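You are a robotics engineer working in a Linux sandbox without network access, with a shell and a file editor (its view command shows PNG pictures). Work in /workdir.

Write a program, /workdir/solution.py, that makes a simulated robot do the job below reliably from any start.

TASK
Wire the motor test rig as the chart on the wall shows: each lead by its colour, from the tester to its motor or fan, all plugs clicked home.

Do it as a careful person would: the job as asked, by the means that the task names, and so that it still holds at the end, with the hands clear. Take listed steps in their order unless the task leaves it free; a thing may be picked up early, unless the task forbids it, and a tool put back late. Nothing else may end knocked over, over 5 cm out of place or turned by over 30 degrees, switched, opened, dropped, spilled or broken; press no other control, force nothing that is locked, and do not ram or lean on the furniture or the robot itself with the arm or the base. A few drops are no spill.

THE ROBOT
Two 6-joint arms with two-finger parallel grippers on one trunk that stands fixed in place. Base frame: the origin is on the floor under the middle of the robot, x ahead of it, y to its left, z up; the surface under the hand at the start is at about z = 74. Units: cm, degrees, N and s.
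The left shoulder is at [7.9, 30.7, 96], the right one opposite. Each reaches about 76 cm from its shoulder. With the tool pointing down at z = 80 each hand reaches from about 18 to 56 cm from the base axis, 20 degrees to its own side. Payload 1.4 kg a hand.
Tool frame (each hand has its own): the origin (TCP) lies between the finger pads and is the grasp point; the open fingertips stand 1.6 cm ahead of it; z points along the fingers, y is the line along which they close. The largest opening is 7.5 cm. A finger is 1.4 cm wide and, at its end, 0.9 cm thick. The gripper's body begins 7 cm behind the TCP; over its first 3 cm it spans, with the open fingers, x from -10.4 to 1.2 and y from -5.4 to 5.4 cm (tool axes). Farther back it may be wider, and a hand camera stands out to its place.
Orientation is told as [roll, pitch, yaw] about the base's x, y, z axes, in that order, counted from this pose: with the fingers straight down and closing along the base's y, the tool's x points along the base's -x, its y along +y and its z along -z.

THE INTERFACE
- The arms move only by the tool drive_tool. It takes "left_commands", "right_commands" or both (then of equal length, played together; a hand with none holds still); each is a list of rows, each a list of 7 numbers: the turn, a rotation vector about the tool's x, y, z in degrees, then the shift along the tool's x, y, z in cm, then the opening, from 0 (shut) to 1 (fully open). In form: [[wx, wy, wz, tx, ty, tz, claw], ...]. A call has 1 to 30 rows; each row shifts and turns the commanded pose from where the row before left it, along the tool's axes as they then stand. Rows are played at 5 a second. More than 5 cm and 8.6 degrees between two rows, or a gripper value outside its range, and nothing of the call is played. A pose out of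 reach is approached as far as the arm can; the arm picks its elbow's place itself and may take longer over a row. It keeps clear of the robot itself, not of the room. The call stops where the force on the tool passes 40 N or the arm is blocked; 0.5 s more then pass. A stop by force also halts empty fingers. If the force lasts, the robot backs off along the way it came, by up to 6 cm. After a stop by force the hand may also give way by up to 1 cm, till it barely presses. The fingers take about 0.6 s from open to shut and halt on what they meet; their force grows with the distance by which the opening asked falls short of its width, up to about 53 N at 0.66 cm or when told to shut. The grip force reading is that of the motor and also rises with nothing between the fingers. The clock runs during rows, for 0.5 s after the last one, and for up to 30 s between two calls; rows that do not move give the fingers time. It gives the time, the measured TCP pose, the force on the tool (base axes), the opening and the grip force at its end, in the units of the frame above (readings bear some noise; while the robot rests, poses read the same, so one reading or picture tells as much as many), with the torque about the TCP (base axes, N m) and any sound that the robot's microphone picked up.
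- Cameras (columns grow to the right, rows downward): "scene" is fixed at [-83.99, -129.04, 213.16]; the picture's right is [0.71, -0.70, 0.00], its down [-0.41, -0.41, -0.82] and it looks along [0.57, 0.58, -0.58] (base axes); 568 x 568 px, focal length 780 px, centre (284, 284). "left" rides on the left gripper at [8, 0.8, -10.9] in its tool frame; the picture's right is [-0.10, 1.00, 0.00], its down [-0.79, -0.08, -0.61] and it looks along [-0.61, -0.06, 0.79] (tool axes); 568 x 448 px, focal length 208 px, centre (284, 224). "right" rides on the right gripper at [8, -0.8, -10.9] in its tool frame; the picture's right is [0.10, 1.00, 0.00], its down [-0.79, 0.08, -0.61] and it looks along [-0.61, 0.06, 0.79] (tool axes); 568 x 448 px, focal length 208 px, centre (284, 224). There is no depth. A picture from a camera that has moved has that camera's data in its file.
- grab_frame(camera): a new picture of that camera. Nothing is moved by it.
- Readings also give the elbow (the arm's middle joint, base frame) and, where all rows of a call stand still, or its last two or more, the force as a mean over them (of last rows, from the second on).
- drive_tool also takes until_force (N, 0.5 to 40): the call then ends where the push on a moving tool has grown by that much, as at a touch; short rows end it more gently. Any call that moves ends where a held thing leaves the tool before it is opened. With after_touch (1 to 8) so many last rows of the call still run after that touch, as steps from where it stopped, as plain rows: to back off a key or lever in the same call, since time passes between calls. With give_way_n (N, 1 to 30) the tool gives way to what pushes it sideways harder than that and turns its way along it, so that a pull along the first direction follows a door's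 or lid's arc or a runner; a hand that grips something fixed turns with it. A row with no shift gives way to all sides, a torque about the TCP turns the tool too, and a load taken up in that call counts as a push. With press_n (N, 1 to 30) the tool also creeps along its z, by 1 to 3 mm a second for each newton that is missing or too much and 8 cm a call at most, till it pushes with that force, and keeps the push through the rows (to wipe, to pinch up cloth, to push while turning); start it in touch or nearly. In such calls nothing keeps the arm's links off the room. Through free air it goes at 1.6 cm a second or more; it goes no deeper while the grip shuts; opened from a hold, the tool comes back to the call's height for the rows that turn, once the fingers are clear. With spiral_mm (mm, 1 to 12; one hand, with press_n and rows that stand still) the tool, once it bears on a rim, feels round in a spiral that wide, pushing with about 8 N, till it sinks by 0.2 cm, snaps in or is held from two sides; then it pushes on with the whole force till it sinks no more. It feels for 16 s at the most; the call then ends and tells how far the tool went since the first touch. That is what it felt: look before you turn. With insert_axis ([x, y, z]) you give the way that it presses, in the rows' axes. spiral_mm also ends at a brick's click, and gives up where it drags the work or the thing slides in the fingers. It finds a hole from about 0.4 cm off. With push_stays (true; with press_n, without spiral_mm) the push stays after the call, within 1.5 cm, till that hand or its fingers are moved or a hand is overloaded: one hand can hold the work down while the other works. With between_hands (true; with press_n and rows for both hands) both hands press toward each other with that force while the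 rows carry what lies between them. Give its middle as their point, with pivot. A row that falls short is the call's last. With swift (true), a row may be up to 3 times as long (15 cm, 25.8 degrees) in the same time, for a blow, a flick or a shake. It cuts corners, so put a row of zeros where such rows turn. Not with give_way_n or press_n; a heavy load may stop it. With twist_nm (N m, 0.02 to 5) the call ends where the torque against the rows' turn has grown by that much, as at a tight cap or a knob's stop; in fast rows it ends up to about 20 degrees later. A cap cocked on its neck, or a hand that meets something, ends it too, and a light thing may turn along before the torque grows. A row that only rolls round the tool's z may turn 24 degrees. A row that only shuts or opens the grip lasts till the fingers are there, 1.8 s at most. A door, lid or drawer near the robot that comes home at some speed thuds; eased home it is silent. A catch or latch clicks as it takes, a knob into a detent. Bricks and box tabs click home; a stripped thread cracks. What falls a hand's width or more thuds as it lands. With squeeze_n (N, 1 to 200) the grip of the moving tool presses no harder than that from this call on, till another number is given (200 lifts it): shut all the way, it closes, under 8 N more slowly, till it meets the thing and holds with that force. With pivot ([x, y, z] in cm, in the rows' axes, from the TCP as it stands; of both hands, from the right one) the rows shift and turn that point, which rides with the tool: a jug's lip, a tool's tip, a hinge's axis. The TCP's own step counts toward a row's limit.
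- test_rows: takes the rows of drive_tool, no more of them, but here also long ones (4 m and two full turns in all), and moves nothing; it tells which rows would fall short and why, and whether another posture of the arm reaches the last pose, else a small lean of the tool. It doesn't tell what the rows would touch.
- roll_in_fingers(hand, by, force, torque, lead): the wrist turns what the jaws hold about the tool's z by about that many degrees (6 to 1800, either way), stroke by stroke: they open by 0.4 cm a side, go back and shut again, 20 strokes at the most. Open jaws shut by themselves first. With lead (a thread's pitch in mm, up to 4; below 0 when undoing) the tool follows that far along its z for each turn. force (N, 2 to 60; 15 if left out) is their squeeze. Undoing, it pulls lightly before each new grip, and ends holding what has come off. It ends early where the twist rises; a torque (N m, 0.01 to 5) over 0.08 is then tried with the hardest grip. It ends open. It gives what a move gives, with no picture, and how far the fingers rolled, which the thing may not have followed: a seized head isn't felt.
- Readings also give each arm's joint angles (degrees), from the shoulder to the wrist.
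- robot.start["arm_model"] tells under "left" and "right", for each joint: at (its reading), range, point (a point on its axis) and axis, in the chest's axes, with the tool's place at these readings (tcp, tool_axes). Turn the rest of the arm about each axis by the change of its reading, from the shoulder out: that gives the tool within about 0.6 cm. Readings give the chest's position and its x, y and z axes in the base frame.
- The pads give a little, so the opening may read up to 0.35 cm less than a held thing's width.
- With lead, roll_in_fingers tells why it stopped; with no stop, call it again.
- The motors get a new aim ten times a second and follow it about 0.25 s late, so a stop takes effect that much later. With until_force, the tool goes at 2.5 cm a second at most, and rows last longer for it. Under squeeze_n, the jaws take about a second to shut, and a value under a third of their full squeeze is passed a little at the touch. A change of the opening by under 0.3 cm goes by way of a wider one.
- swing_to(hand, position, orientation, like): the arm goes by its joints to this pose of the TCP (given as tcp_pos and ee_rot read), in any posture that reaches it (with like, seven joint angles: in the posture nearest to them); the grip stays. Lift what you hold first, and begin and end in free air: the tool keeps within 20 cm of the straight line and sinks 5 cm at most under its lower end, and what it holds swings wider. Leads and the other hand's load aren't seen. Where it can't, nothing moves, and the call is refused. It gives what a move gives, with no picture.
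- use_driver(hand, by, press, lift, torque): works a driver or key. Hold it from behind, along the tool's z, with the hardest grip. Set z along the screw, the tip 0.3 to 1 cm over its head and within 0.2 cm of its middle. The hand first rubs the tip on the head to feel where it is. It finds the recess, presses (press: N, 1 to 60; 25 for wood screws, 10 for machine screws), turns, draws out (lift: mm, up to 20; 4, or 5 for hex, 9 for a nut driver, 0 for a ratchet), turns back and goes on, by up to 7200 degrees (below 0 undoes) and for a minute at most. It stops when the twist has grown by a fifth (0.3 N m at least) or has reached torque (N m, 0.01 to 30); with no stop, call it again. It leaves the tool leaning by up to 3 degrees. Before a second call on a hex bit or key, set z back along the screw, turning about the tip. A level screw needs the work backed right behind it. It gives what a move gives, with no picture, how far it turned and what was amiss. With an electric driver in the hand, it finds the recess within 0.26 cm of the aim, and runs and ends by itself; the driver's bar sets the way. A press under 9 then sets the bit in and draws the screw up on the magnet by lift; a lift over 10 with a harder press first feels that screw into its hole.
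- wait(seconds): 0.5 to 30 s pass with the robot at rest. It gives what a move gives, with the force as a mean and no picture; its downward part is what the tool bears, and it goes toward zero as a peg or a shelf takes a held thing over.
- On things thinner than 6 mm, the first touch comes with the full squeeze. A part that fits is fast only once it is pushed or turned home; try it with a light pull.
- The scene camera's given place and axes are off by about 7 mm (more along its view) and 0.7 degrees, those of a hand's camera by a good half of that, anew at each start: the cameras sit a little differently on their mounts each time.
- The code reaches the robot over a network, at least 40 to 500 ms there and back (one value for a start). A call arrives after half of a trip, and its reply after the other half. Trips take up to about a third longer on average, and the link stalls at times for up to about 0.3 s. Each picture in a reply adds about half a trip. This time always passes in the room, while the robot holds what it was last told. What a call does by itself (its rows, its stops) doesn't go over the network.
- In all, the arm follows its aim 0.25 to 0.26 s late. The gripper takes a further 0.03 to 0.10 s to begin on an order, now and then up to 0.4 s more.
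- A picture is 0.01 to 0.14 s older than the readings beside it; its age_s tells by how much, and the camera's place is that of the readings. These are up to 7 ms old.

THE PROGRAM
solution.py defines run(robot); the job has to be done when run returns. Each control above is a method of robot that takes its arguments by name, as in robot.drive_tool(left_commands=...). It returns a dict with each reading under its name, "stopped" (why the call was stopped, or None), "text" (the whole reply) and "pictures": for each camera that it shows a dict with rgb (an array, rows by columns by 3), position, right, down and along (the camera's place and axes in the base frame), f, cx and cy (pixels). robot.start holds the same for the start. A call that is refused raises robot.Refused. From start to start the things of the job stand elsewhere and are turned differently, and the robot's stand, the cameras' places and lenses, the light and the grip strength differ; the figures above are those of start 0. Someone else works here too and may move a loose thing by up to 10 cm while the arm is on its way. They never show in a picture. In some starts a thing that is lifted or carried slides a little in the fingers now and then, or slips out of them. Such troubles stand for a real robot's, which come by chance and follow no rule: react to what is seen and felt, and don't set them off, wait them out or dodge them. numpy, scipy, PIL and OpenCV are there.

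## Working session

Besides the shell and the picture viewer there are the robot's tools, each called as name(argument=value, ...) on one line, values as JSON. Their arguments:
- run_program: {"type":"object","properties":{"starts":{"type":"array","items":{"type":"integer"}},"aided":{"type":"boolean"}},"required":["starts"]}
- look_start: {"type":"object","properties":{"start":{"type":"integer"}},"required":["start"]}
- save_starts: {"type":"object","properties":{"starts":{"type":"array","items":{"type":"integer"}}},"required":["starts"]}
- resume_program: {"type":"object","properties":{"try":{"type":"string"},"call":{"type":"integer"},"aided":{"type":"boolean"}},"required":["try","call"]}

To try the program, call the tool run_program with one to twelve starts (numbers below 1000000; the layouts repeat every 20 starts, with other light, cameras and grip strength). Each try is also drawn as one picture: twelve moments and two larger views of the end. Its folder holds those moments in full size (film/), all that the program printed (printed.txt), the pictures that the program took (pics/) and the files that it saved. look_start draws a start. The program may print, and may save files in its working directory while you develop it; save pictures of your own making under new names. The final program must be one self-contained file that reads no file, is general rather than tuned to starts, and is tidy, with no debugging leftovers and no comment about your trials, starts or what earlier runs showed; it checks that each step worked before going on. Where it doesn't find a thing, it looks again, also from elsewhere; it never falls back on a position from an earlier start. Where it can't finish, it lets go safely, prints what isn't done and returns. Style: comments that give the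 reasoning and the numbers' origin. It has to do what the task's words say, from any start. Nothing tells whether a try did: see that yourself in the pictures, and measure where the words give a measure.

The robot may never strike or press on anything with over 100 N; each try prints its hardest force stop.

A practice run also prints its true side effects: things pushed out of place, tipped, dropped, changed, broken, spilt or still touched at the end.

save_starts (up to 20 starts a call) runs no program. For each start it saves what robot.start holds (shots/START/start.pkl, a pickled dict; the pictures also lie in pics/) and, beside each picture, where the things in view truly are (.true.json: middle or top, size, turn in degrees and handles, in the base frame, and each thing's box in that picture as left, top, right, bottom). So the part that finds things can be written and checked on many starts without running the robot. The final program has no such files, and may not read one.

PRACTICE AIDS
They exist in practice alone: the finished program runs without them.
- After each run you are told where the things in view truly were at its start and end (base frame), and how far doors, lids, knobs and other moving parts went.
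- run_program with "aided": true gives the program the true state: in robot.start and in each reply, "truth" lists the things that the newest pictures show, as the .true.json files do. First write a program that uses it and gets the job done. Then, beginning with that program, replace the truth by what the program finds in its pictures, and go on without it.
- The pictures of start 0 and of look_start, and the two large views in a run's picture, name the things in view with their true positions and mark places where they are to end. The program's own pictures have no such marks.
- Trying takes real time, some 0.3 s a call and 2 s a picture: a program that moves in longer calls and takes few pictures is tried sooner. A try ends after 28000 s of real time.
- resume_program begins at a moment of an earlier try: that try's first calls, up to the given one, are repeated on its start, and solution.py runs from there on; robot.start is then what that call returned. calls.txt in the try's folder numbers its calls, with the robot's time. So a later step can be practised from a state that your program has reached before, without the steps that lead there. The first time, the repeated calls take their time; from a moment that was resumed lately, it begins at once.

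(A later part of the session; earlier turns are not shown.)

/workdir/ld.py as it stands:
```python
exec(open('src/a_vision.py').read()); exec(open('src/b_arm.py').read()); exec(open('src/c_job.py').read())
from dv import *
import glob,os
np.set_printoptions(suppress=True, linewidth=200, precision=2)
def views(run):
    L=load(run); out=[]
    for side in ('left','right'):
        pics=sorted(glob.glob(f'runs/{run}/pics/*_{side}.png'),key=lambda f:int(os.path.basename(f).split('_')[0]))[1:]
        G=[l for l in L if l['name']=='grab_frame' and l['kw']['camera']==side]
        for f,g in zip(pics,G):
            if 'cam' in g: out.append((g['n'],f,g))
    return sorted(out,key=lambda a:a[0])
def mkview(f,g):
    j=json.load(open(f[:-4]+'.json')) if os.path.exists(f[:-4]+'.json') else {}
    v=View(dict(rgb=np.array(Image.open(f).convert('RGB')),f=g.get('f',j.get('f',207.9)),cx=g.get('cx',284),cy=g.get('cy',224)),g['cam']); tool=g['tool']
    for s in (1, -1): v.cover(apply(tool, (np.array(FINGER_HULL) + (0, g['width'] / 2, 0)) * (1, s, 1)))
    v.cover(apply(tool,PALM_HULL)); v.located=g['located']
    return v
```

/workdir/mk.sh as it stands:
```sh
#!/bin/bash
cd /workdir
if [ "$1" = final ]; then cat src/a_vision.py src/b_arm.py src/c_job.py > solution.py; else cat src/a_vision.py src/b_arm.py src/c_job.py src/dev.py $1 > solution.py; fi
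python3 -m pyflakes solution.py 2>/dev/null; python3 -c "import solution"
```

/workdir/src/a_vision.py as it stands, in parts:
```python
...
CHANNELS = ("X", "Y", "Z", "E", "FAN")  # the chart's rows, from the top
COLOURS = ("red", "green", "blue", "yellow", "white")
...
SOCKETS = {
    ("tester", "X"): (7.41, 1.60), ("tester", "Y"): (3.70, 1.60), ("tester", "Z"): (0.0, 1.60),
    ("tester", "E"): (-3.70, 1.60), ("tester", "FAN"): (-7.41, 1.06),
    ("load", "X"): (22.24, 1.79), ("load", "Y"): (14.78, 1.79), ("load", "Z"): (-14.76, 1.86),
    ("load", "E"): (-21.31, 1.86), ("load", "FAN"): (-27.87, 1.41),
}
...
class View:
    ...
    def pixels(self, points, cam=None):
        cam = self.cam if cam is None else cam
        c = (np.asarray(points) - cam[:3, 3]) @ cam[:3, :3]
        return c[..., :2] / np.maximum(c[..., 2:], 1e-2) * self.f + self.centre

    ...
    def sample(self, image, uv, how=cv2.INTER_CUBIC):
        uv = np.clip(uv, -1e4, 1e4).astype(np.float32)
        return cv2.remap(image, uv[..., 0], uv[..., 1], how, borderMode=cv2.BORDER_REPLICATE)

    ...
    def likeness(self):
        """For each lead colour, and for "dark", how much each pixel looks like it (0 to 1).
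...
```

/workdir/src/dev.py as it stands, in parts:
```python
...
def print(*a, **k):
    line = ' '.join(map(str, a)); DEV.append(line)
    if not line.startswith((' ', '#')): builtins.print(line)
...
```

```bash
cd /workdir && sed -n 400,810p src/a_vision.py
```

```text
    return middle, size, drawing(socket, part, round(float(np.clip(softness * size, 0.03, 0.3)), 2))


def rough_marks(view, reach):
    """Each label's best match within `reach` cm of where it is expected, as
    (pixel, true place, weight), without those that disagree with most others."""
    found = []
    for socket in SOCKETS:
        seen = print_at(view, socket, "both", 0.9)
        if seen is None:
            continue
        middle, _, model = seen
        model, pitch = model[::2, ::2], 2 * PRINT_PITCH
        n = int(reach / pitch)
        patch, _ = view.front_patch(middle, np.add(model.shape, 2 * n), pitch)
        _, match, _, (j, i) = cv2.minMaxLoc(cv2.matchTemplate(patch, model, cv2.TM_CCOEFF_NORMED))
        if match > 0.6:
            found.append((middle, np.array([0, n - j, n - i]) * pitch))
    # A wrong camera pose shifts the labels by an amount that changes evenly along the rig.
    agreed = []
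    for (m0, d0), (m1, d1) in itertools.combinations(found, 2):
        slope = (d1 - d0) / (m1[1] - m0[1])
        fits = [(m, d) for m, d in found if np.linalg.norm(d0 + slope * (m[1] - m0[1]) - d) < 0.4 + 0.15 * reach]
        if np.linalg.norm(slope) < 0.1 + 0.03 * reach and len(fits) > len(agreed):
            agreed = fits
    return [(view.pixels(m + d), m, np.eye(2) / 0.15) for m, d in agreed]


def exact_marks(view, filled):
    """The same to a fraction of a pixel, for each label and empty socket: the patch is
    explained by the drawing, its slopes (the shift), its blur and an uneven light."""
    marks = []
    for socket, part in itertools.product(SOCKETS, ("label", "mouth")):
        seen = None if part == "mouth" and socket in filled else print_at(view, socket, part, 0.65)
        if seen is None:
            continue
        middle, size, model = seen
        patch, ok = view.front_patch(middle, model.shape, PRINT_PITCH)
        if ok.mean() < 0.3 or model[ok].std() < 0.5 * model.std():
            continue
        down, right = np.gradient(model, PRINT_PITCH)
        rows, columns = np.indices(model.shape) * PRINT_PITCH
        A = np.stack([model, right, down, cv2.Laplacian(model, -1), 1 + 0 * model, rows, columns], -1)[ok]
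        w = np.ones(len(A))
        for _ in range(3):
            normal = A.T @ (A * w[:, None]) + 1e-6 * np.eye(7)
            x = np.linalg.solve(normal, A.T @ (patch[ok] * w))
            rest = patch[ok] - A @ x
            w = 1 / (1 + (rest / (3.7 * np.median(abs(rest)) + 0.03 * abs(x[0]) + 1e-3)) ** 2)
        if x[0] <= 0 or (A[:, :3] @ x[:3]).std() < 1.3 * rest.std():
            continue  # covered by a cable, or drowned in a reflection
        # Some six camera pixels share their noise; a twelfth of a pixel remains at best.
        spread = (np.linalg.inv(normal)[1:3, 1:3] * 6 * (rest.std() / x[0] * size / PRINT_PITCH) ** 2
                  + np.eye(2) * (size / 12) ** 2)
        marks.append((view.pixels(middle + [0, *x[1:3] / x[0]]), middle,
                      np.linalg.cholesky(np.linalg.inv(spread)).T))
    return marks


def locate(view, spread, reach, filled=(), start=(0,) * 6):
    """Corrects view.cam by the rig's labels. `spread` is the covariance of its error.
    Gives the correction, its covariance and the number of marks that agree, or None."""
    expected, x = view.cam, np.array(start, float)
    stages = [lambda r=r: rough_marks(view, r) for r in ([reach, 1.0] if reach > 1 else [reach])]
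    for stage in stages + [lambda: exact_marks(view, filled)] * 3:
        view.cam = expected @ from_step(x)
        marks = stage()
        if len(marks) < 2:
            continue
        uv, places, weights = map(np.array, zip(*marks))

        def misses(step):
            off = view.on_plane(uv, 0, 0.0, expected @ from_step(step)) - places
            return np.einsum("nij,nj->ni", weights, off[:, 1:]).ravel()

        x, left, trust = robust_fit(misses, x, spread, np.ones(2 * len(marks)), 2.5, group=2)
    # Three marks fix a camera's pose; with many against them, they are more likely chance.
    agreeing = int((trust > 0.4).sum()) if len(marks) >= 2 else 0
    view.located = agreeing >= 3 and agreeing >= 0.6 * len(marks)
    view.cam = expected @ from_step(x) if view.located else expected
    return (x, left, agreeing) if view.located else None


# --------------------------------------------------------------------------
# Plugs
# --------------------------------------------------------------------------


def plug_edges(view, T):
    """The pieces of a plug's edges that show from this camera, in the plug's frame."""
    eye, seen = apply(inv(T), view.eye), []
    for part in PLUG_PARTS:
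        facing = part.faces[:, :3] @ eye + part.faces[:, 3] > 0
        pieces = [np.zeros((0, 2, 3))]
        for a, b, i, j in part.edges:
            if facing[i] != facing[j] or (facing[i] and part.creased):
                length = np.linalg.norm(np.diff(view.pixels(apply(T, part.corners[[a, b]])), axis=0))
                # A crease shows at the middle of the rounding, inside the sharp corner.
                inward = 0.025 * (part.faces[i, :3] + part.faces[j, :3]) * (facing[i] == facing[j])
                if length > 1.5:
                    pieces.append(split(*(part.corners[[a, b]] - inward), int(np.clip(round(length / 4), 1, 12))))
        pieces = np.vstack(pieces)
        for other in PLUG_PARTS + (CABLE_START,):
            if other is not part:
                pieces = pieces[~(other.hides(pieces[:, 0], eye) | other.hides(pieces[:, 1], eye))]
        seen.append(pieces)
    return np.vstack(seen)


def fit_plug(view, T, spread, start=(0,) * 6):
    """Moves a plug's pose till its edges lie on the picture's. `spread` tells how far it
    may go (cm and degrees, own axes). Gives the pose and the share of edges that fit."""
    x = np.array(start, float)
    for reach in (2.5, 2, 1.5):
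        now = T @ from_step(x)
        pieces = plug_edges(view, now)
        if len(pieces) < 6:
            return T, 0.0
        uv, normal, clear = find_edges(view, view.pixels(apply(now, pieces)), reach)
        middles = pieces.mean(1)
        x, _, trust = robust_fit(lambda s: ((view.pixels(apply(T @ from_step(s), middles)) - uv) * normal).sum(1),
                                 x, np.diag(np.square(spread)), clear / 0.4 ** 2, 0.35 * reach)
    return T @ from_step(x), float((clear * trust).mean())


def colour_match(view, colour, poses, slack=0.0):
    """Which of these poses, all at one place, best shows as a body of this colour with a white
    nose and a black boot, shifted by up to `slack` cm: its misfit (0: perfect, 1: nothing
    there), the pixel that its middle then has, and the pose."""
    middle, per_cm = view.pixels(poses[0][:3, 3]), view.f / max(view.depth(poses[0][:3, 3]), 3)
    zoom = min(1, 7 / per_cm)   # 7 pixels a centimetre are enough
    ring = 0.3 * per_cm * zoom  # a rim round the plug must be free of it
    corners = (view.pixels(np.array([apply(T, PLUG_CORNERS) for T in poses])) - middle) * zoom
    half = int(min(np.abs(corners).max() + ring, 30)) + 2
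    size, white, slack = 2 * half + 1, 255 * (colour == "white"), int(np.ceil(slack * per_cm * zoom))
    drawings = []
    for T, points in zip(poses, np.round((((corners + half + 0.5) * 3 - 0.5) * 4).clip(-8000, 8000)).astype(np.int32)):
        body, nose, boot = map(cv2.convexHull, np.split(points, (8, 16)))
        parts = [(nose, (white, 255, 0, 255)), (body, (255, white, 0, 255)), (boot, (0, 0, 255, 255))]
        fine = np.zeros((3 * size, 3 * size, 4), np.uint8)  # the three colours, and what counts
        cv2.polylines(fine, [body, nose, boot], True, (0, 0, 0, 255), max(1, int(6 * ring)), shift=2)
        for hull, paint in parts[::-1 if apply(inv(T), view.eye)[0] > 0 else 1]:
            cv2.fillConvexPoly(fine, hull, paint, shift=2)
        drawings.append(cv2.resize(fine, (size, size), interpolation=cv2.INTER_AREA))
    drawings = np.float32(drawings).transpose(0, 3, 1, 2) / 255
    model = drawings[:, :3].reshape(len(poses), -1)
    weight = (drawings[:, 3:] * np.float32([1, 0.6, 0.6])[:, None, None]).reshape(len(poses), -1)
    uv = middle + (np.dstack(np.indices((size + 2 * slack,) * 2)[::-1]) - half - slack) / zoom
    patch = np.dstack([view.sample(view.likeness[name], uv, cv2.INTER_LINEAR) for name in (colour, "white", "dark")])
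    shown = np.lib.stride_tricks.sliding_window_view(patch, (size, size), (0, 1)).reshape(-1, model.shape[1])
    misfit = 1 + (shown ** 2 @ weight.T - 2 * (shown @ (weight * model).T)) / (weight * model ** 2).sum(1)
    row, column, best = np.unravel_index(misfit.argmin(), (2 * slack + 1, 2 * slack + 1, len(poses)))
    return float(misfit.min()), middle + (np.array([column, row]) - slack) / zoom, poses[best]


class Plug:
    """A plug as seen: its colour, pose and how well it matched (good from about 0.2 up)."""

    def __init__(self, colour, T, score):
        self.colour, self.T, self.score = colour, T, score

    @property
    def place(self):
        return self.T[:3, 3]

    @property
    def on_side(self):
        return abs(self.T[2, 1]) > abs(self.T[2, 2])


# Roll and pitch in which a plug is looked for: flat or on its side, else propped up by a cable.
LYING = ((0, 0), (90, 0))
PROPPED = ((0, 20), (90, 20), (0, -15), (45, 20), (-45, 20), (0, 45), (90, 45))
CLEAR_DIP = 6.0  # a picture tells a plug's dip to some 3 degrees; twice that is surely there


def match_plug(view, colour, uv, roll, pitch):
    """The plug that best fits the picture near this pixel, resting on the mat in about this attitude."""
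    height = MAT_Z - apply(pose(roll=roll, pitch=pitch), PLUG_CORNERS)[:, 2].min()
    place = view.on_plane(uv, 2, height)
    misfit, uv, T = colour_match(view, colour, [pose(place, roll, pitch, yaw) for yaw in range(0, 360, 15)], 0.8)
    T = shifted(T, view.on_plane(uv, 2, height) - place)
    if misfit > 0.7:  # too poor to be worth fitting its edges
        return Plug(colour, T, -misfit)
    turns = (12, 12, 12) if (roll, pitch) in PROPPED else (3, 12, 3) if roll else (3, 3, 12)
    T, fit = fit_plug(view, T, (0.6, 0.6, 0.6, *turns))
    return Plug(colour, T, fit - colour_match(view, colour, [T])[0])


def find_plugs(view, colour, count=2, near=None, besides=None):
    """The plugs of this colour that lie on the bench, the clearest first. `count` are expected;
    with `near`, within 2.5 cm of that place; with `besides`, others than that plug."""
    ground = view.on_plane(np.dstack(np.indices(view.grey.shape)[::-1]), 2, LYING_Z)
    depth = view.depth(ground)
    bench = (depth > 3) & (depth < 55) & (ground[..., 0] < 0.5) & (ground[..., 0] > -45) & (view.free > 0)
    # Plugs are where the colour is thicker than a cable (radius 0.2) can be.
    blob = ((view.likeness[colour] > 0.5) & bench).astype(np.uint8)
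    if besides:
        cv2.fillConvexPoly(blob, cv2.convexHull(np.int32(view.pixels(apply(besides.T, PLUG_ROOM.corners)))), 0)
    radius = cv2.distanceTransform(blob, cv2.DIST_L2, 5) * depth / view.f
    cores, number = ndimage.label(radius > 0.42)
    found = []
    for core in (cores == k for k in range(1, number + 1)):
        place = np.average(ground[core], 0, radius[core] ** 4)
        if radius[core].max() < 1.8 and (near is None or np.linalg.norm((place - near)[:2]) < 2.5):
            uv = view.pixels(place)
            found.append((max((match_plug(view, colour, uv, *attitude) for attitude in LYING), key=score), uv))
    plugs = []
    for rank, (plug, uv) in enumerate(sorted(found, key=lambda pair: -pair[0].score)):
        # A near plug that matches only so-so may be propped up; that has to fit clearly better.
        if rank < count and -0.8 < plug.score < 0.35 and np.linalg.norm(plug.place - view.eye) < 28:
            propped = max((match_plug(view, colour, uv, *attitude) for attitude in PROPPED), key=score)
            plug = propped if propped.score > plug.score + 0.06 else plug
        if plug.score > 0 and view.inside(view.pixels(plug.place), 6):
            plugs.append(plug)
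    if len(plugs) == 1 < count:  # two plugs that touch make one blob
        plugs += find_plugs(view, colour, 1, plugs[0].place, plugs[0])
    return distinct(plugs, 1.4)


def score(plug):
    return plug.score


def distinct(plugs, apart):
    """The plugs by falling score, without those that repeat a better one."""
    plugs = sorted(plugs, key=score, reverse=True)
    return [plug for k, plug in enumerate(plugs)
            if all(np.linalg.norm(plug.place - better.place) > apart for better in plugs[:k])]


def follow_plug(view, plug, spread):
    """A plug that was seen a moment ago, in a new view; None if it is gone. In the hand's
    shadow white looks like any grey, so that plug is known by its edges alone."""
    _, uv, _ = colour_match(view, plug.colour, [plug.T], 0.6)
    ray = np.r_[(uv - view.centre) / view.f, 1]
    centred = shifted(plug.T, apply(view.cam, ray * view.depth(plug.place)) - plug.place)
    T, fit = max((fit_plug(view, plug.T, spread, to_step(inv(plug.T) @ start)) for start in (plug.T, centred)),
                 key=lambda result: result[1])
    coloured = plug.colour == "white" or colour_share(view, plug.colour, T) > 0.25
    return Plug(plug.colour, T, fit) if fit > 0.3 and coloured else None


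def triangulate(plug, sightings):
    """The plug, moved to where the lines of sight (eye, place) meet. One picture tells the line
    to 0.8 mm, but the distance only to 4 mm, as bright plugs look larger and dark ones smaller.
    That the plug rests on the mat, or a little over it, settles what the lines leave open."""
    resting = MAT_Z + (-(PLUG_CORNERS @ plug.T[2, :3]).min() if abs(dip(plug.T)) > CLEAR_DIP
                       else BODY[2 - plug.on_side] / 2)
    weights, places = [np.diag([0, 0, 1 / 0.2 ** 2])], [(0, 0, resting)]
    for eye, place in sightings:
        along = (place - eye) / np.linalg.norm(place - eye)
        weights.append((np.eye(3) - np.outer(along, along)) / 0.08 ** 2)
        places.append(place)
    place = np.linalg.solve(sum(weights), np.einsum("nij,nj->i", weights, places))
    return Plug(plug.colour, shifted(plug.T, place - plug.place), plug.score)


def rear_offset(view, home):
    """How the rear of a plug in its socket is off the pose `home`, across the line of sight. The
    socket leaves it 3 mm outward and some 8 degrees, so the fit starts from each of those."""
    starts = ((0, 0, 0, 0, 0, 0), (-0.3, 0, 0, 0, 0, 0), (-0.1, -0.2, 0, 0, 0, 8), (-0.1, 0.2, 0, 0, 0, -8),
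              (-0.1, 0, -0.2, 0, -8, 0))
    T, _ = max((fit_plug(view, home, (0.3, 0.2, 0.15, 2, 5, 6), start) for start in starts),
               key=lambda result: result[1])
    rear, wanted = apply(T, (-HALF, 0, 0)), apply(home, (-HALF, 0, 0))
    along = (wanted - view.eye) / np.linalg.norm(wanted - view.eye)
    return (rear - wanted) - along * ((rear - wanted) @ along)


def colour_share(view, colour, T):
    """How much of the body's outline at pose T is filled with this colour."""
    inner = np.array(list(itertools.product(np.linspace(-0.42, 0.42, 5), repeat=3))) * BODY
    return view.sample(view.likeness[colour], view.pixels(apply(T, inner))[None], cv2.INTER_LINEAR).mean()


# --------------------------------------------------------------------------
# Cables
# --------------------------------------------------------------------------


class Bench:
    """The bench from above, each place from the nearest view: where each lead's cable shows."""

    PITCH = 0.1
    PLACES = np.stack(np.meshgrid(np.arange(-30, -0.5, PITCH), np.arange(-46, 48, PITCH), MAT_Z + CABLE / 2,
                                  indexing="ij"), -1)[:, :, 0]
    # A thin cable blurs with the mat, but the way in which it shifts the mat's colour stays.
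    # These are its angles in the plane of (red - green, yellow - blue).
    HUES = {"red": (-20, 45), "yellow": (50, 105), "green": (120, 190), "blue": (210, 285)}

    def __init__(self, views, plugs, older=None):
        """What these views don't show is kept from the `older` map."""
        self.views, self.plugs = views, plugs
        self.masks = {colour: older.masks[colour].copy() if older else np.zeros(self.PLACES.shape[:2], np.uint8)
                      for colour in COLOURS}
        nearest = np.full(self.PLACES.shape[:2], 45.0)  # farther off, a cable is under two pixels wide
        for view in views:
            uv, distance = view.pixels(self.PLACES), np.linalg.norm(self.PLACES - view.eye, axis=2)
            better = (distance < nearest) & view.inside(uv) & (view.sample(view.free, uv, cv2.INTER_NEAREST) > 0)
            nearest[better] = distance[better]
            rgb = view.sample(view.rgb, uv, cv2.INTER_LINEAR)
            r, g, b = cv2.split(np.log((rgb + 8.0) / (cv2.medianBlur(rgb, 39) + 8.0)))  # 39: over twice a plug
            shift = r - g + 1j * ((r + g) / 2 - b)
            strength = {colour: abs(shift) * ((np.angle(shift, deg=True) - low) % 360 < high - low)
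                        for colour, (low, high) in self.HUES.items()}
            strength["white"] = 1.7 * np.min([r, g, b], 0)
            for plug in plugs:
                for colour, part in ((plug.colour, PLUG_ROOM), ("white", PLUG_PARTS[1])):
                    outline = view.on_plane(view.pixels(apply(plug.T, part.corners)), 2, MAT_Z + CABLE / 2)
                    hull = cv2.convexHull(np.array(self.cells(outline)[::-1], np.int32).T.copy())
                    cv2.fillConvexPoly(strength[colour], hull, 0)
                    cv2.polylines(strength[colour], [hull], True, 0, 4)
            for colour, s in strength.items():  # half the peak is where a blurred line truly ends
                self.masks[colour][better] = ((s > 0.22) & (s > 0.45 * cv2.dilate(s, np.ones((7, 7)))))[better]
        self.fresh = nearest < 45
        self.seen = self.fresh | (older.seen if older else False)

    def cells(self, points):
        cells = np.round((points - self.PLACES[0, 0])[:, :2] / self.PITCH).astype(int)
        return tuple(cells.clip(0, np.subtract(self.PLACES.shape[:2], 1)).T)

    def taken(self, points, colours=COLOURS):
        """The share of these places on the bench that leads of these colours take up."""
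        return np.max([self.masks[colour][self.cells(points)] for colour in colours], 0).mean()

    def hanging(self, points, colours):
        """The same for places in the air, by the nearest view that shows most of them.
        The white noses of the plugs that lie there don't count."""
        for view in sorted(self.views, key=lambda view: np.linalg.norm(view.eye - points.mean(0))):
            uv = view.pixels(points)[None]
            seen = view.inside(uv) & (view.sample(view.free, uv, cv2.INTER_NEAREST) > 0)
            if colours and seen.mean() > 0.7:
                shown = {colour: view.sample(view.likeness[colour], uv, cv2.INTER_LINEAR) > 0.3 for colour in COLOURS}
                for plug in self.plugs:
                    nose = apply(plug.T, (HALF + NOSE[0] / 2, 0, 0))
                    shown["white"] &= np.linalg.norm(view.on_plane(uv, 2, nose[2]) - nose, axis=2) > 1.5
                return np.max([shown[colour] for colour in colours], 0)[seen].mean()
        return 0.0

    def pieces(self, colour):
        """The parts of a lead's cable that were just seen, without specks."""
        labels, count = ndimage.label(self.masks[colour] & self.fresh, np.ones((3, 3)))
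        sizes = np.bincount(labels.ravel()) * self.PITCH ** 2
        return [(labels == k).astype(np.uint8) for k in range(1, count + 1) if sizes[k] > 0.6]

    def stacked(self):
        """(upper, lower) for leads that cross: the upper one shows in a break of the lower."""
        disc = cv2.getStructuringElement(cv2.MORPH_ELLIPSE, (2 * round(1.1 / self.PITCH) + 1,) * 2)
        pieces, shown = {colour: self.pieces(colour) for colour in COLOURS}, Counter()
        for lower in COLOURS:
            breaks = sum(cv2.dilate(piece, disc) for piece in pieces[lower]) > 1
            for upper in set(COLOURS) - {lower}:
                shown[upper, lower] = np.sum(breaks * sum(pieces[upper])) * self.PITCH ** 2
        return {pair for pair, size in shown.items() if size > 0.15 + shown[pair[::-1]]}

    def cable(self, colour):
        """Poses along a lead's cable, a centimetre apart, with x along it and toward the rig."""
        points = self.PLACES[sum(self.pieces(colour), 0 * self.masks[colour]) > 0]
        found = []
        for point in points[::7]:
            near = points[np.linalg.norm(points - point, axis=1) < 1.3]
            (across, along), axes = np.linalg.eigh(np.cov(near[:, :2].T) if len(near) > 5 else np.eye(2))
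            middle = near.mean(0)
            if across < 0.05 and along > 0.4 and all(np.linalg.norm(middle - T[:3, 3]) > 1 for T in found):
                found.append(pose(middle, yaw=np.degrees(np.arctan(axes[1, 1] / (axes[0, 1] or 1e-9)))))
        return found


# --------------------------------------------------------------------------
# The chart
# --------------------------------------------------------------------------


def read_chart(view):
    """The lead colour of each of the chart's rows, or None.

    Each row has a level bar in its lead's colour, with a caption over it, from the tester's
    socket to the load of the same name. The four dyed bars are found by colour. The white one
    fills the gap that they leave in the even spacing; with no gap it is the last if a caption
    stands under the lowest dyed bar, else the first."""
    step = 0.15
    y, z = np.meshgrid(np.arange(40, -40, -step), np.arange(42, -8, -step))
    uv = view.pixels(np.stack([0 * y + WALL_X, y, z], -1))
    seen = view.inside(uv) & (view.on_plane(uv, 0, 0.0)[..., 2] > RIG_TOP)  # lower rays show the rig
    dyed = [colour for colour in COLOURS if colour != "white"]
    bars = np.array([cv2.blur(view.sample(view.likeness[colour], uv, cv2.INTER_LINEAR) * seen, (7, 3))
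                     for colour in dyed])
    columns = np.flatnonzero((bars.max(1) > 0.25).all(0))
    if len(columns) * step < 8:  # less might miss the captions
        return None
    rows = bars.argmax(1)[:, columns]
    middle = np.median(rows, 1)
    gaps = np.diff(np.sort(middle))
    spacing = np.median(gaps)
    # The rows of a chart that is read from the bench stand a few centimetres apart, and evenly.
    if not 2 < spacing * step < 7 or abs(gaps / spacing - np.round(gaps / spacing)).max() > 0.25:
        return None
    slots = np.round((middle - middle.min()) / spacing).astype(int)
    if slots.max() == 3:
        strokes = cv2.blur(abs(cv2.Sobel(view.sample(view.grey, uv), -1, 1, 0)), (1, 5))
        lettering = strokes[(rows + round(0.55 * spacing)).clip(0, len(z) - 1), columns].mean(1)
        share = lettering[slots == 3][0] / np.median(lettering[slots < 3])
        if 0.35 < share < 0.55:  # neither bare paper nor a caption like the others
            return None
        slots += share < 0.5
    if slots.max() > 4 or len(set(slots)) < 4:
        return None
    named = dict(zip(slots, dyed))
    return {channel: named.get(slot, "white") for slot, channel in enumerate(CHANNELS)}
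```

```bash
cd /workdir && cat si.py; ls runs | tail -45 | tr '\n' ' '; ls runs/025_start241 runs/025_start241/pics | head -30
```

```text
import sys
exec(open('ld.py').read())
ims=[]
for a in sys.argv[1:]:
    run,n,e,c=a.split(','); n=int(n); sock=({'t':'tester','l':'load'}[e],c)
    V={k:(f,g) for k,f,g in views(run)}
    f,g=V[n]; v=mkview(f,g)
    home=at_socket(sock,-NOSE[0]); c=v.pixels(home[:3,3]).round().astype(int)
    x0,y0=c-40; S=5
    im=up(v.rgb[y0:y0+80,x0:x0+80],S).copy()
    for p in plug_edges(v,home):
        a,b=((v.pixels(apply(home,p))-(x0,y0)+0.5)*S).astype(int)
        cv2.circle(im,tuple(((a+b)//2).tolist()),1,(255,0,255),-1)
    im=im[::-1,::-1].copy(); cv2.putText(im,f'{run} {n}',(3,14),0,0.5,(255,255,0),1); ims.append(im)
save(tile(ims,4))
020_start35 020_start36 020_start37 020_start38 020_start39 021_start100 021_start101 021_start105 021_start108 021_start109 021_start113 021_start114 021_start115 021_start116 021_start117 021_start118 021_start119 022_start122 022_start123 022_start124 022_start126 022_start127 022_start130 022_start131 022_start132 022_start133 022_start137 022_start153 022_start157 023_start114 024_start200 024_start202 024_start203 024_start208 024_start212 024_start213 024_start214 024_start215 024_start217 024_start219 024_start233 024_start239 025_start241 025_start246 025_start253 runs/025_start241:
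calls.txt
dev.txt
film
film.png
log.pkl
map_014.png
map_046.png
map_083.png
map_114.png
map_145.png
map_178.png
map_208.png
map_234.png
map_262.png
map_291.png
map_318.png
map_344.png
map_372.png
pics
printed.txt
solution.py

runs/025_start241/pics:
000_left.json
000_left.png
000_right.json
000_right.png
000_scene.json
000_scene.png
```

```bash
cd /workdir && cat ld.py; ./mk.sh; cat > mo.py <<'EOF'
import sys, glob, re, os
exec(open('ld.py').read())
CH=dict(zip(CHANNELS,COLOURS))
res={c:[] for c in COLOURS}; emp={c:[] for c in COLOURS}
for d in sorted(glob.glob('runs/02[1245]_start*')):
    run=os.path.basename(d)
    for k,f,g in views(run):
        T=g['tool']
        if abs(T[0,3]+3)<1.5 and abs(T[2,3]-9)<1.5 and g['held'] is None and g['width']>7:
            v=mkview(f,g)
            for s in SOCKETS:
                if abs(SOCKETS[s][0]-T[1,3])<9.5:
                    m=v.pixels([[(0,SOCKETS[s][0]+a,-0.15) for a in (-0.3,0,0.3)]])
                    for c in COLOURS:
                        val=v.sample(v.likeness[c],m,cv2.INTER_LINEAR).mean()
                        if s in g['filled'] and c==CH[s[1]]: res[c].append((round(float(val),2),run,k,s))
                        if s not in g['filled']: emp[c].append((round(float(val),2),run,k,s))
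for c in COLOURS:
    print(c,len(res[c]),sorted(res[c])[:6]); print('   empty',len(emp[c]),sorted(emp[c])[-3:])
EOF
python3 mo.py
```

```text
exec(open('src/a_vision.py').read()); exec(open('src/b_arm.py').read()); exec(open('src/c_job.py').read())
from dv import *
import glob,os
np.set_printoptions(suppress=True, linewidth=200, precision=2)
def views(run):
    L=load(run); out=[]
    for side in ('left','right'):
        pics=sorted(glob.glob(f'runs/{run}/pics/*_{side}.png'),key=lambda f:int(os.path.basename(f).split('_')[0]))[1:]
        G=[l for l in L if l['name']=='grab_frame' and l['kw']['camera']==side]
        for f,g in zip(pics,G):
            if 'cam' in g: out.append((g['n'],f,g))
    return sorted(out,key=lambda a:a[0])
def mkview(f,g):
    j=json.load(open(f[:-4]+'.json')) if os.path.exists(f[:-4]+'.json') else {}
    v=View(dict(rgb=np.array(Image.open(f).convert('RGB')),f=g.get('f',j.get('f',207.9)),cx=g.get('cx',284),cy=g.get('cy',224)),g['cam']); tool=g['tool']
    for s in (1, -1): v.cover(apply(tool, (np.array(FINGER_HULL) + (0, g['width'] / 2, 0)) * (1, s, 1)))
    v.cover(apply(tool,PALM_HULL)); v.located=g['located']
    return v
red 110 [(1.0, '021_start100', 525, ('load', 'X')), (1.0, '021_start100', 528, ('tester', 'X')), (1.0, '021_start101', 488, ('load', 'X')), (1.0, '021_start101', 488, ('tester', 'X')), (1.0, '021_start101', 490, ('tester', 'X')), (1.0, '021_start105', 450, ('load', 'X'))]
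   empty 2 [(0.0, '022_start122', 553, ('load', 'E')), (0.0, '024_start214', 631, ('tester', 'FAN'))]
green 94 [(1.0, '021_start100', 525, ('load', 'Y')), (1.0, '021_start100', 528, ('tester', 'Y')), (1.0, '021_start101', 488, ('load', 'Y')), (1.0, '021_start101', 490, ('tester', 'Y')), (1.0, '021_start105', 450, ('load', 'Y')), (1.0, '021_start105', 452, ('tester', 'Y'))]
   empty 2 [(0.0, '022_start122', 553, ('load', 'E')), (0.0, '024_start214', 631, ('tester', 'FAN'))]
blue 94 [(0.96, '024_start212', 559, ('load', 'Z')), (0.99, '022_start153', 624, ('load', 'Z')), (1.0, '021_start100', 528, ('tester', 'Z')), (1.0, '021_start100', 530, ('load', 'Z')), (1.0, '021_start101', 490, ('tester', 'Z')), (1.0, '021_start101', 493, ('load', 'Z'))]
   empty 2 [(0.0, '022_start122', 553, ('load', 'E')), (0.0, '024_start214', 631, ('tester', 'FAN'))]
yellow 93 [(0.5, '022_start122', 508, ('load', 'E')), (0.72, '024_start214', 727, ('load', 'E')), (0.73, '024_start214', 634, ('load', 'E')), (1.0, '021_start100', 528, ('tester', 'E')), (1.0, '021_start100', 530, ('load', 'E')), (1.0, '021_start101', 490, ('tester', 'E'))]
   empty 2 [(0.0, '022_start122', 553, ('load', 'E')), (0.0, '024_start214', 631, ('tester', 'FAN'))]
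white 93 [(0.0, '024_start214', 634, ('load', 'FAN')), (1.0, '021_start100', 528, ('tester', 'FAN')), (1.0, '021_start100', 530, ('load', 'FAN')), (1.0, '021_start101', 490, ('tester', 'FAN')), (1.0, '021_start101', 493, ('load', 'FAN')), (1.0, '021_start105', 452, ('tester', 'FAN'))]
   empty 2 [(0.0, '022_start122', 553, ('load', 'E')), (1.0, '024_start214', 631, ('tester', 'FAN'))]
```

```bash
cd /workdir && python3 si.py 024_start214,634,l,FAN 024_start214,631,t,FAN 022_start122,508,l,E 024_start214,727,l,E; grep -n "pop\|inspect\|lead:" runs/024_start214/dev.txt | cut -c1-200
```

```text
199:#387 t614 inspect
217:white lead: the fingers didn't close on the cable alone
225:   #477  heard: pop
249:white lead: the plug sits askew in the fingers
270:white lead: the plug isn't as it was
277:white lead: the plug isn't as it was
284:white lead: the plug isn't as it was
294:white lead: the fingers didn't close on the plug alone
311:white lead: the fingers didn't close on the plug alone
321:white lead: the fingers didn't close on the plug alone
339:   #622  heard: pop
340:#626 t957 inspect
391:#719 t1111 inspect
409:   #760  heard: pop
427:#793 t1219 inspect
```

View /workdir/view/a.png

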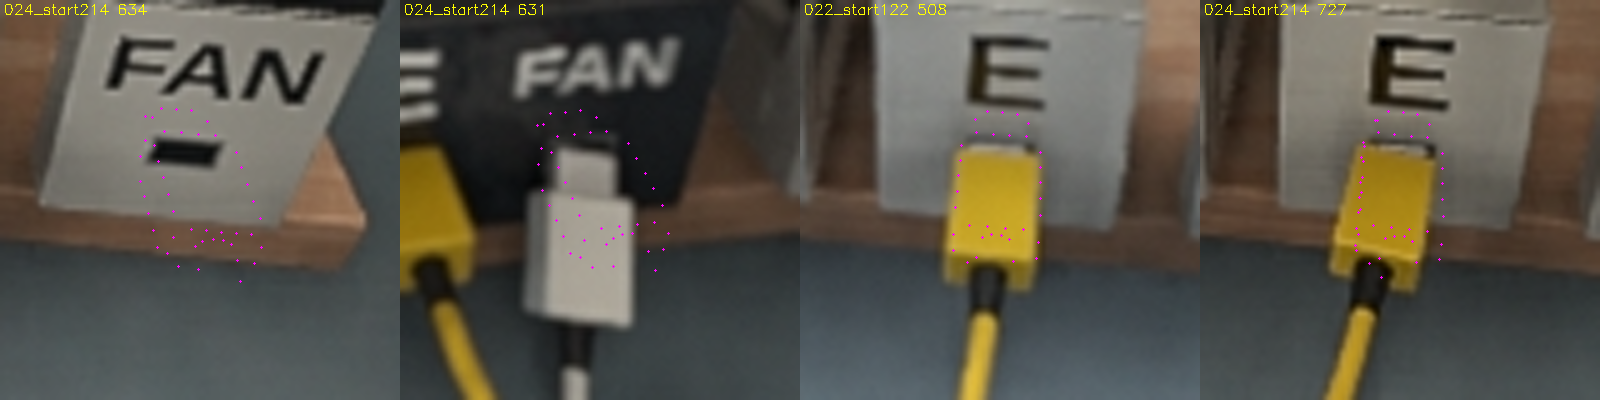

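```bash
cd /workdir && ./mk.sh final && awk 'length>120' solution.py | wc -l; wc -l solution.py; grep -n "open(\|pickle\|truth\|imwrite" solution.py; cp solution.py final_v1.py
```

```text
0
2030 solution.py
```

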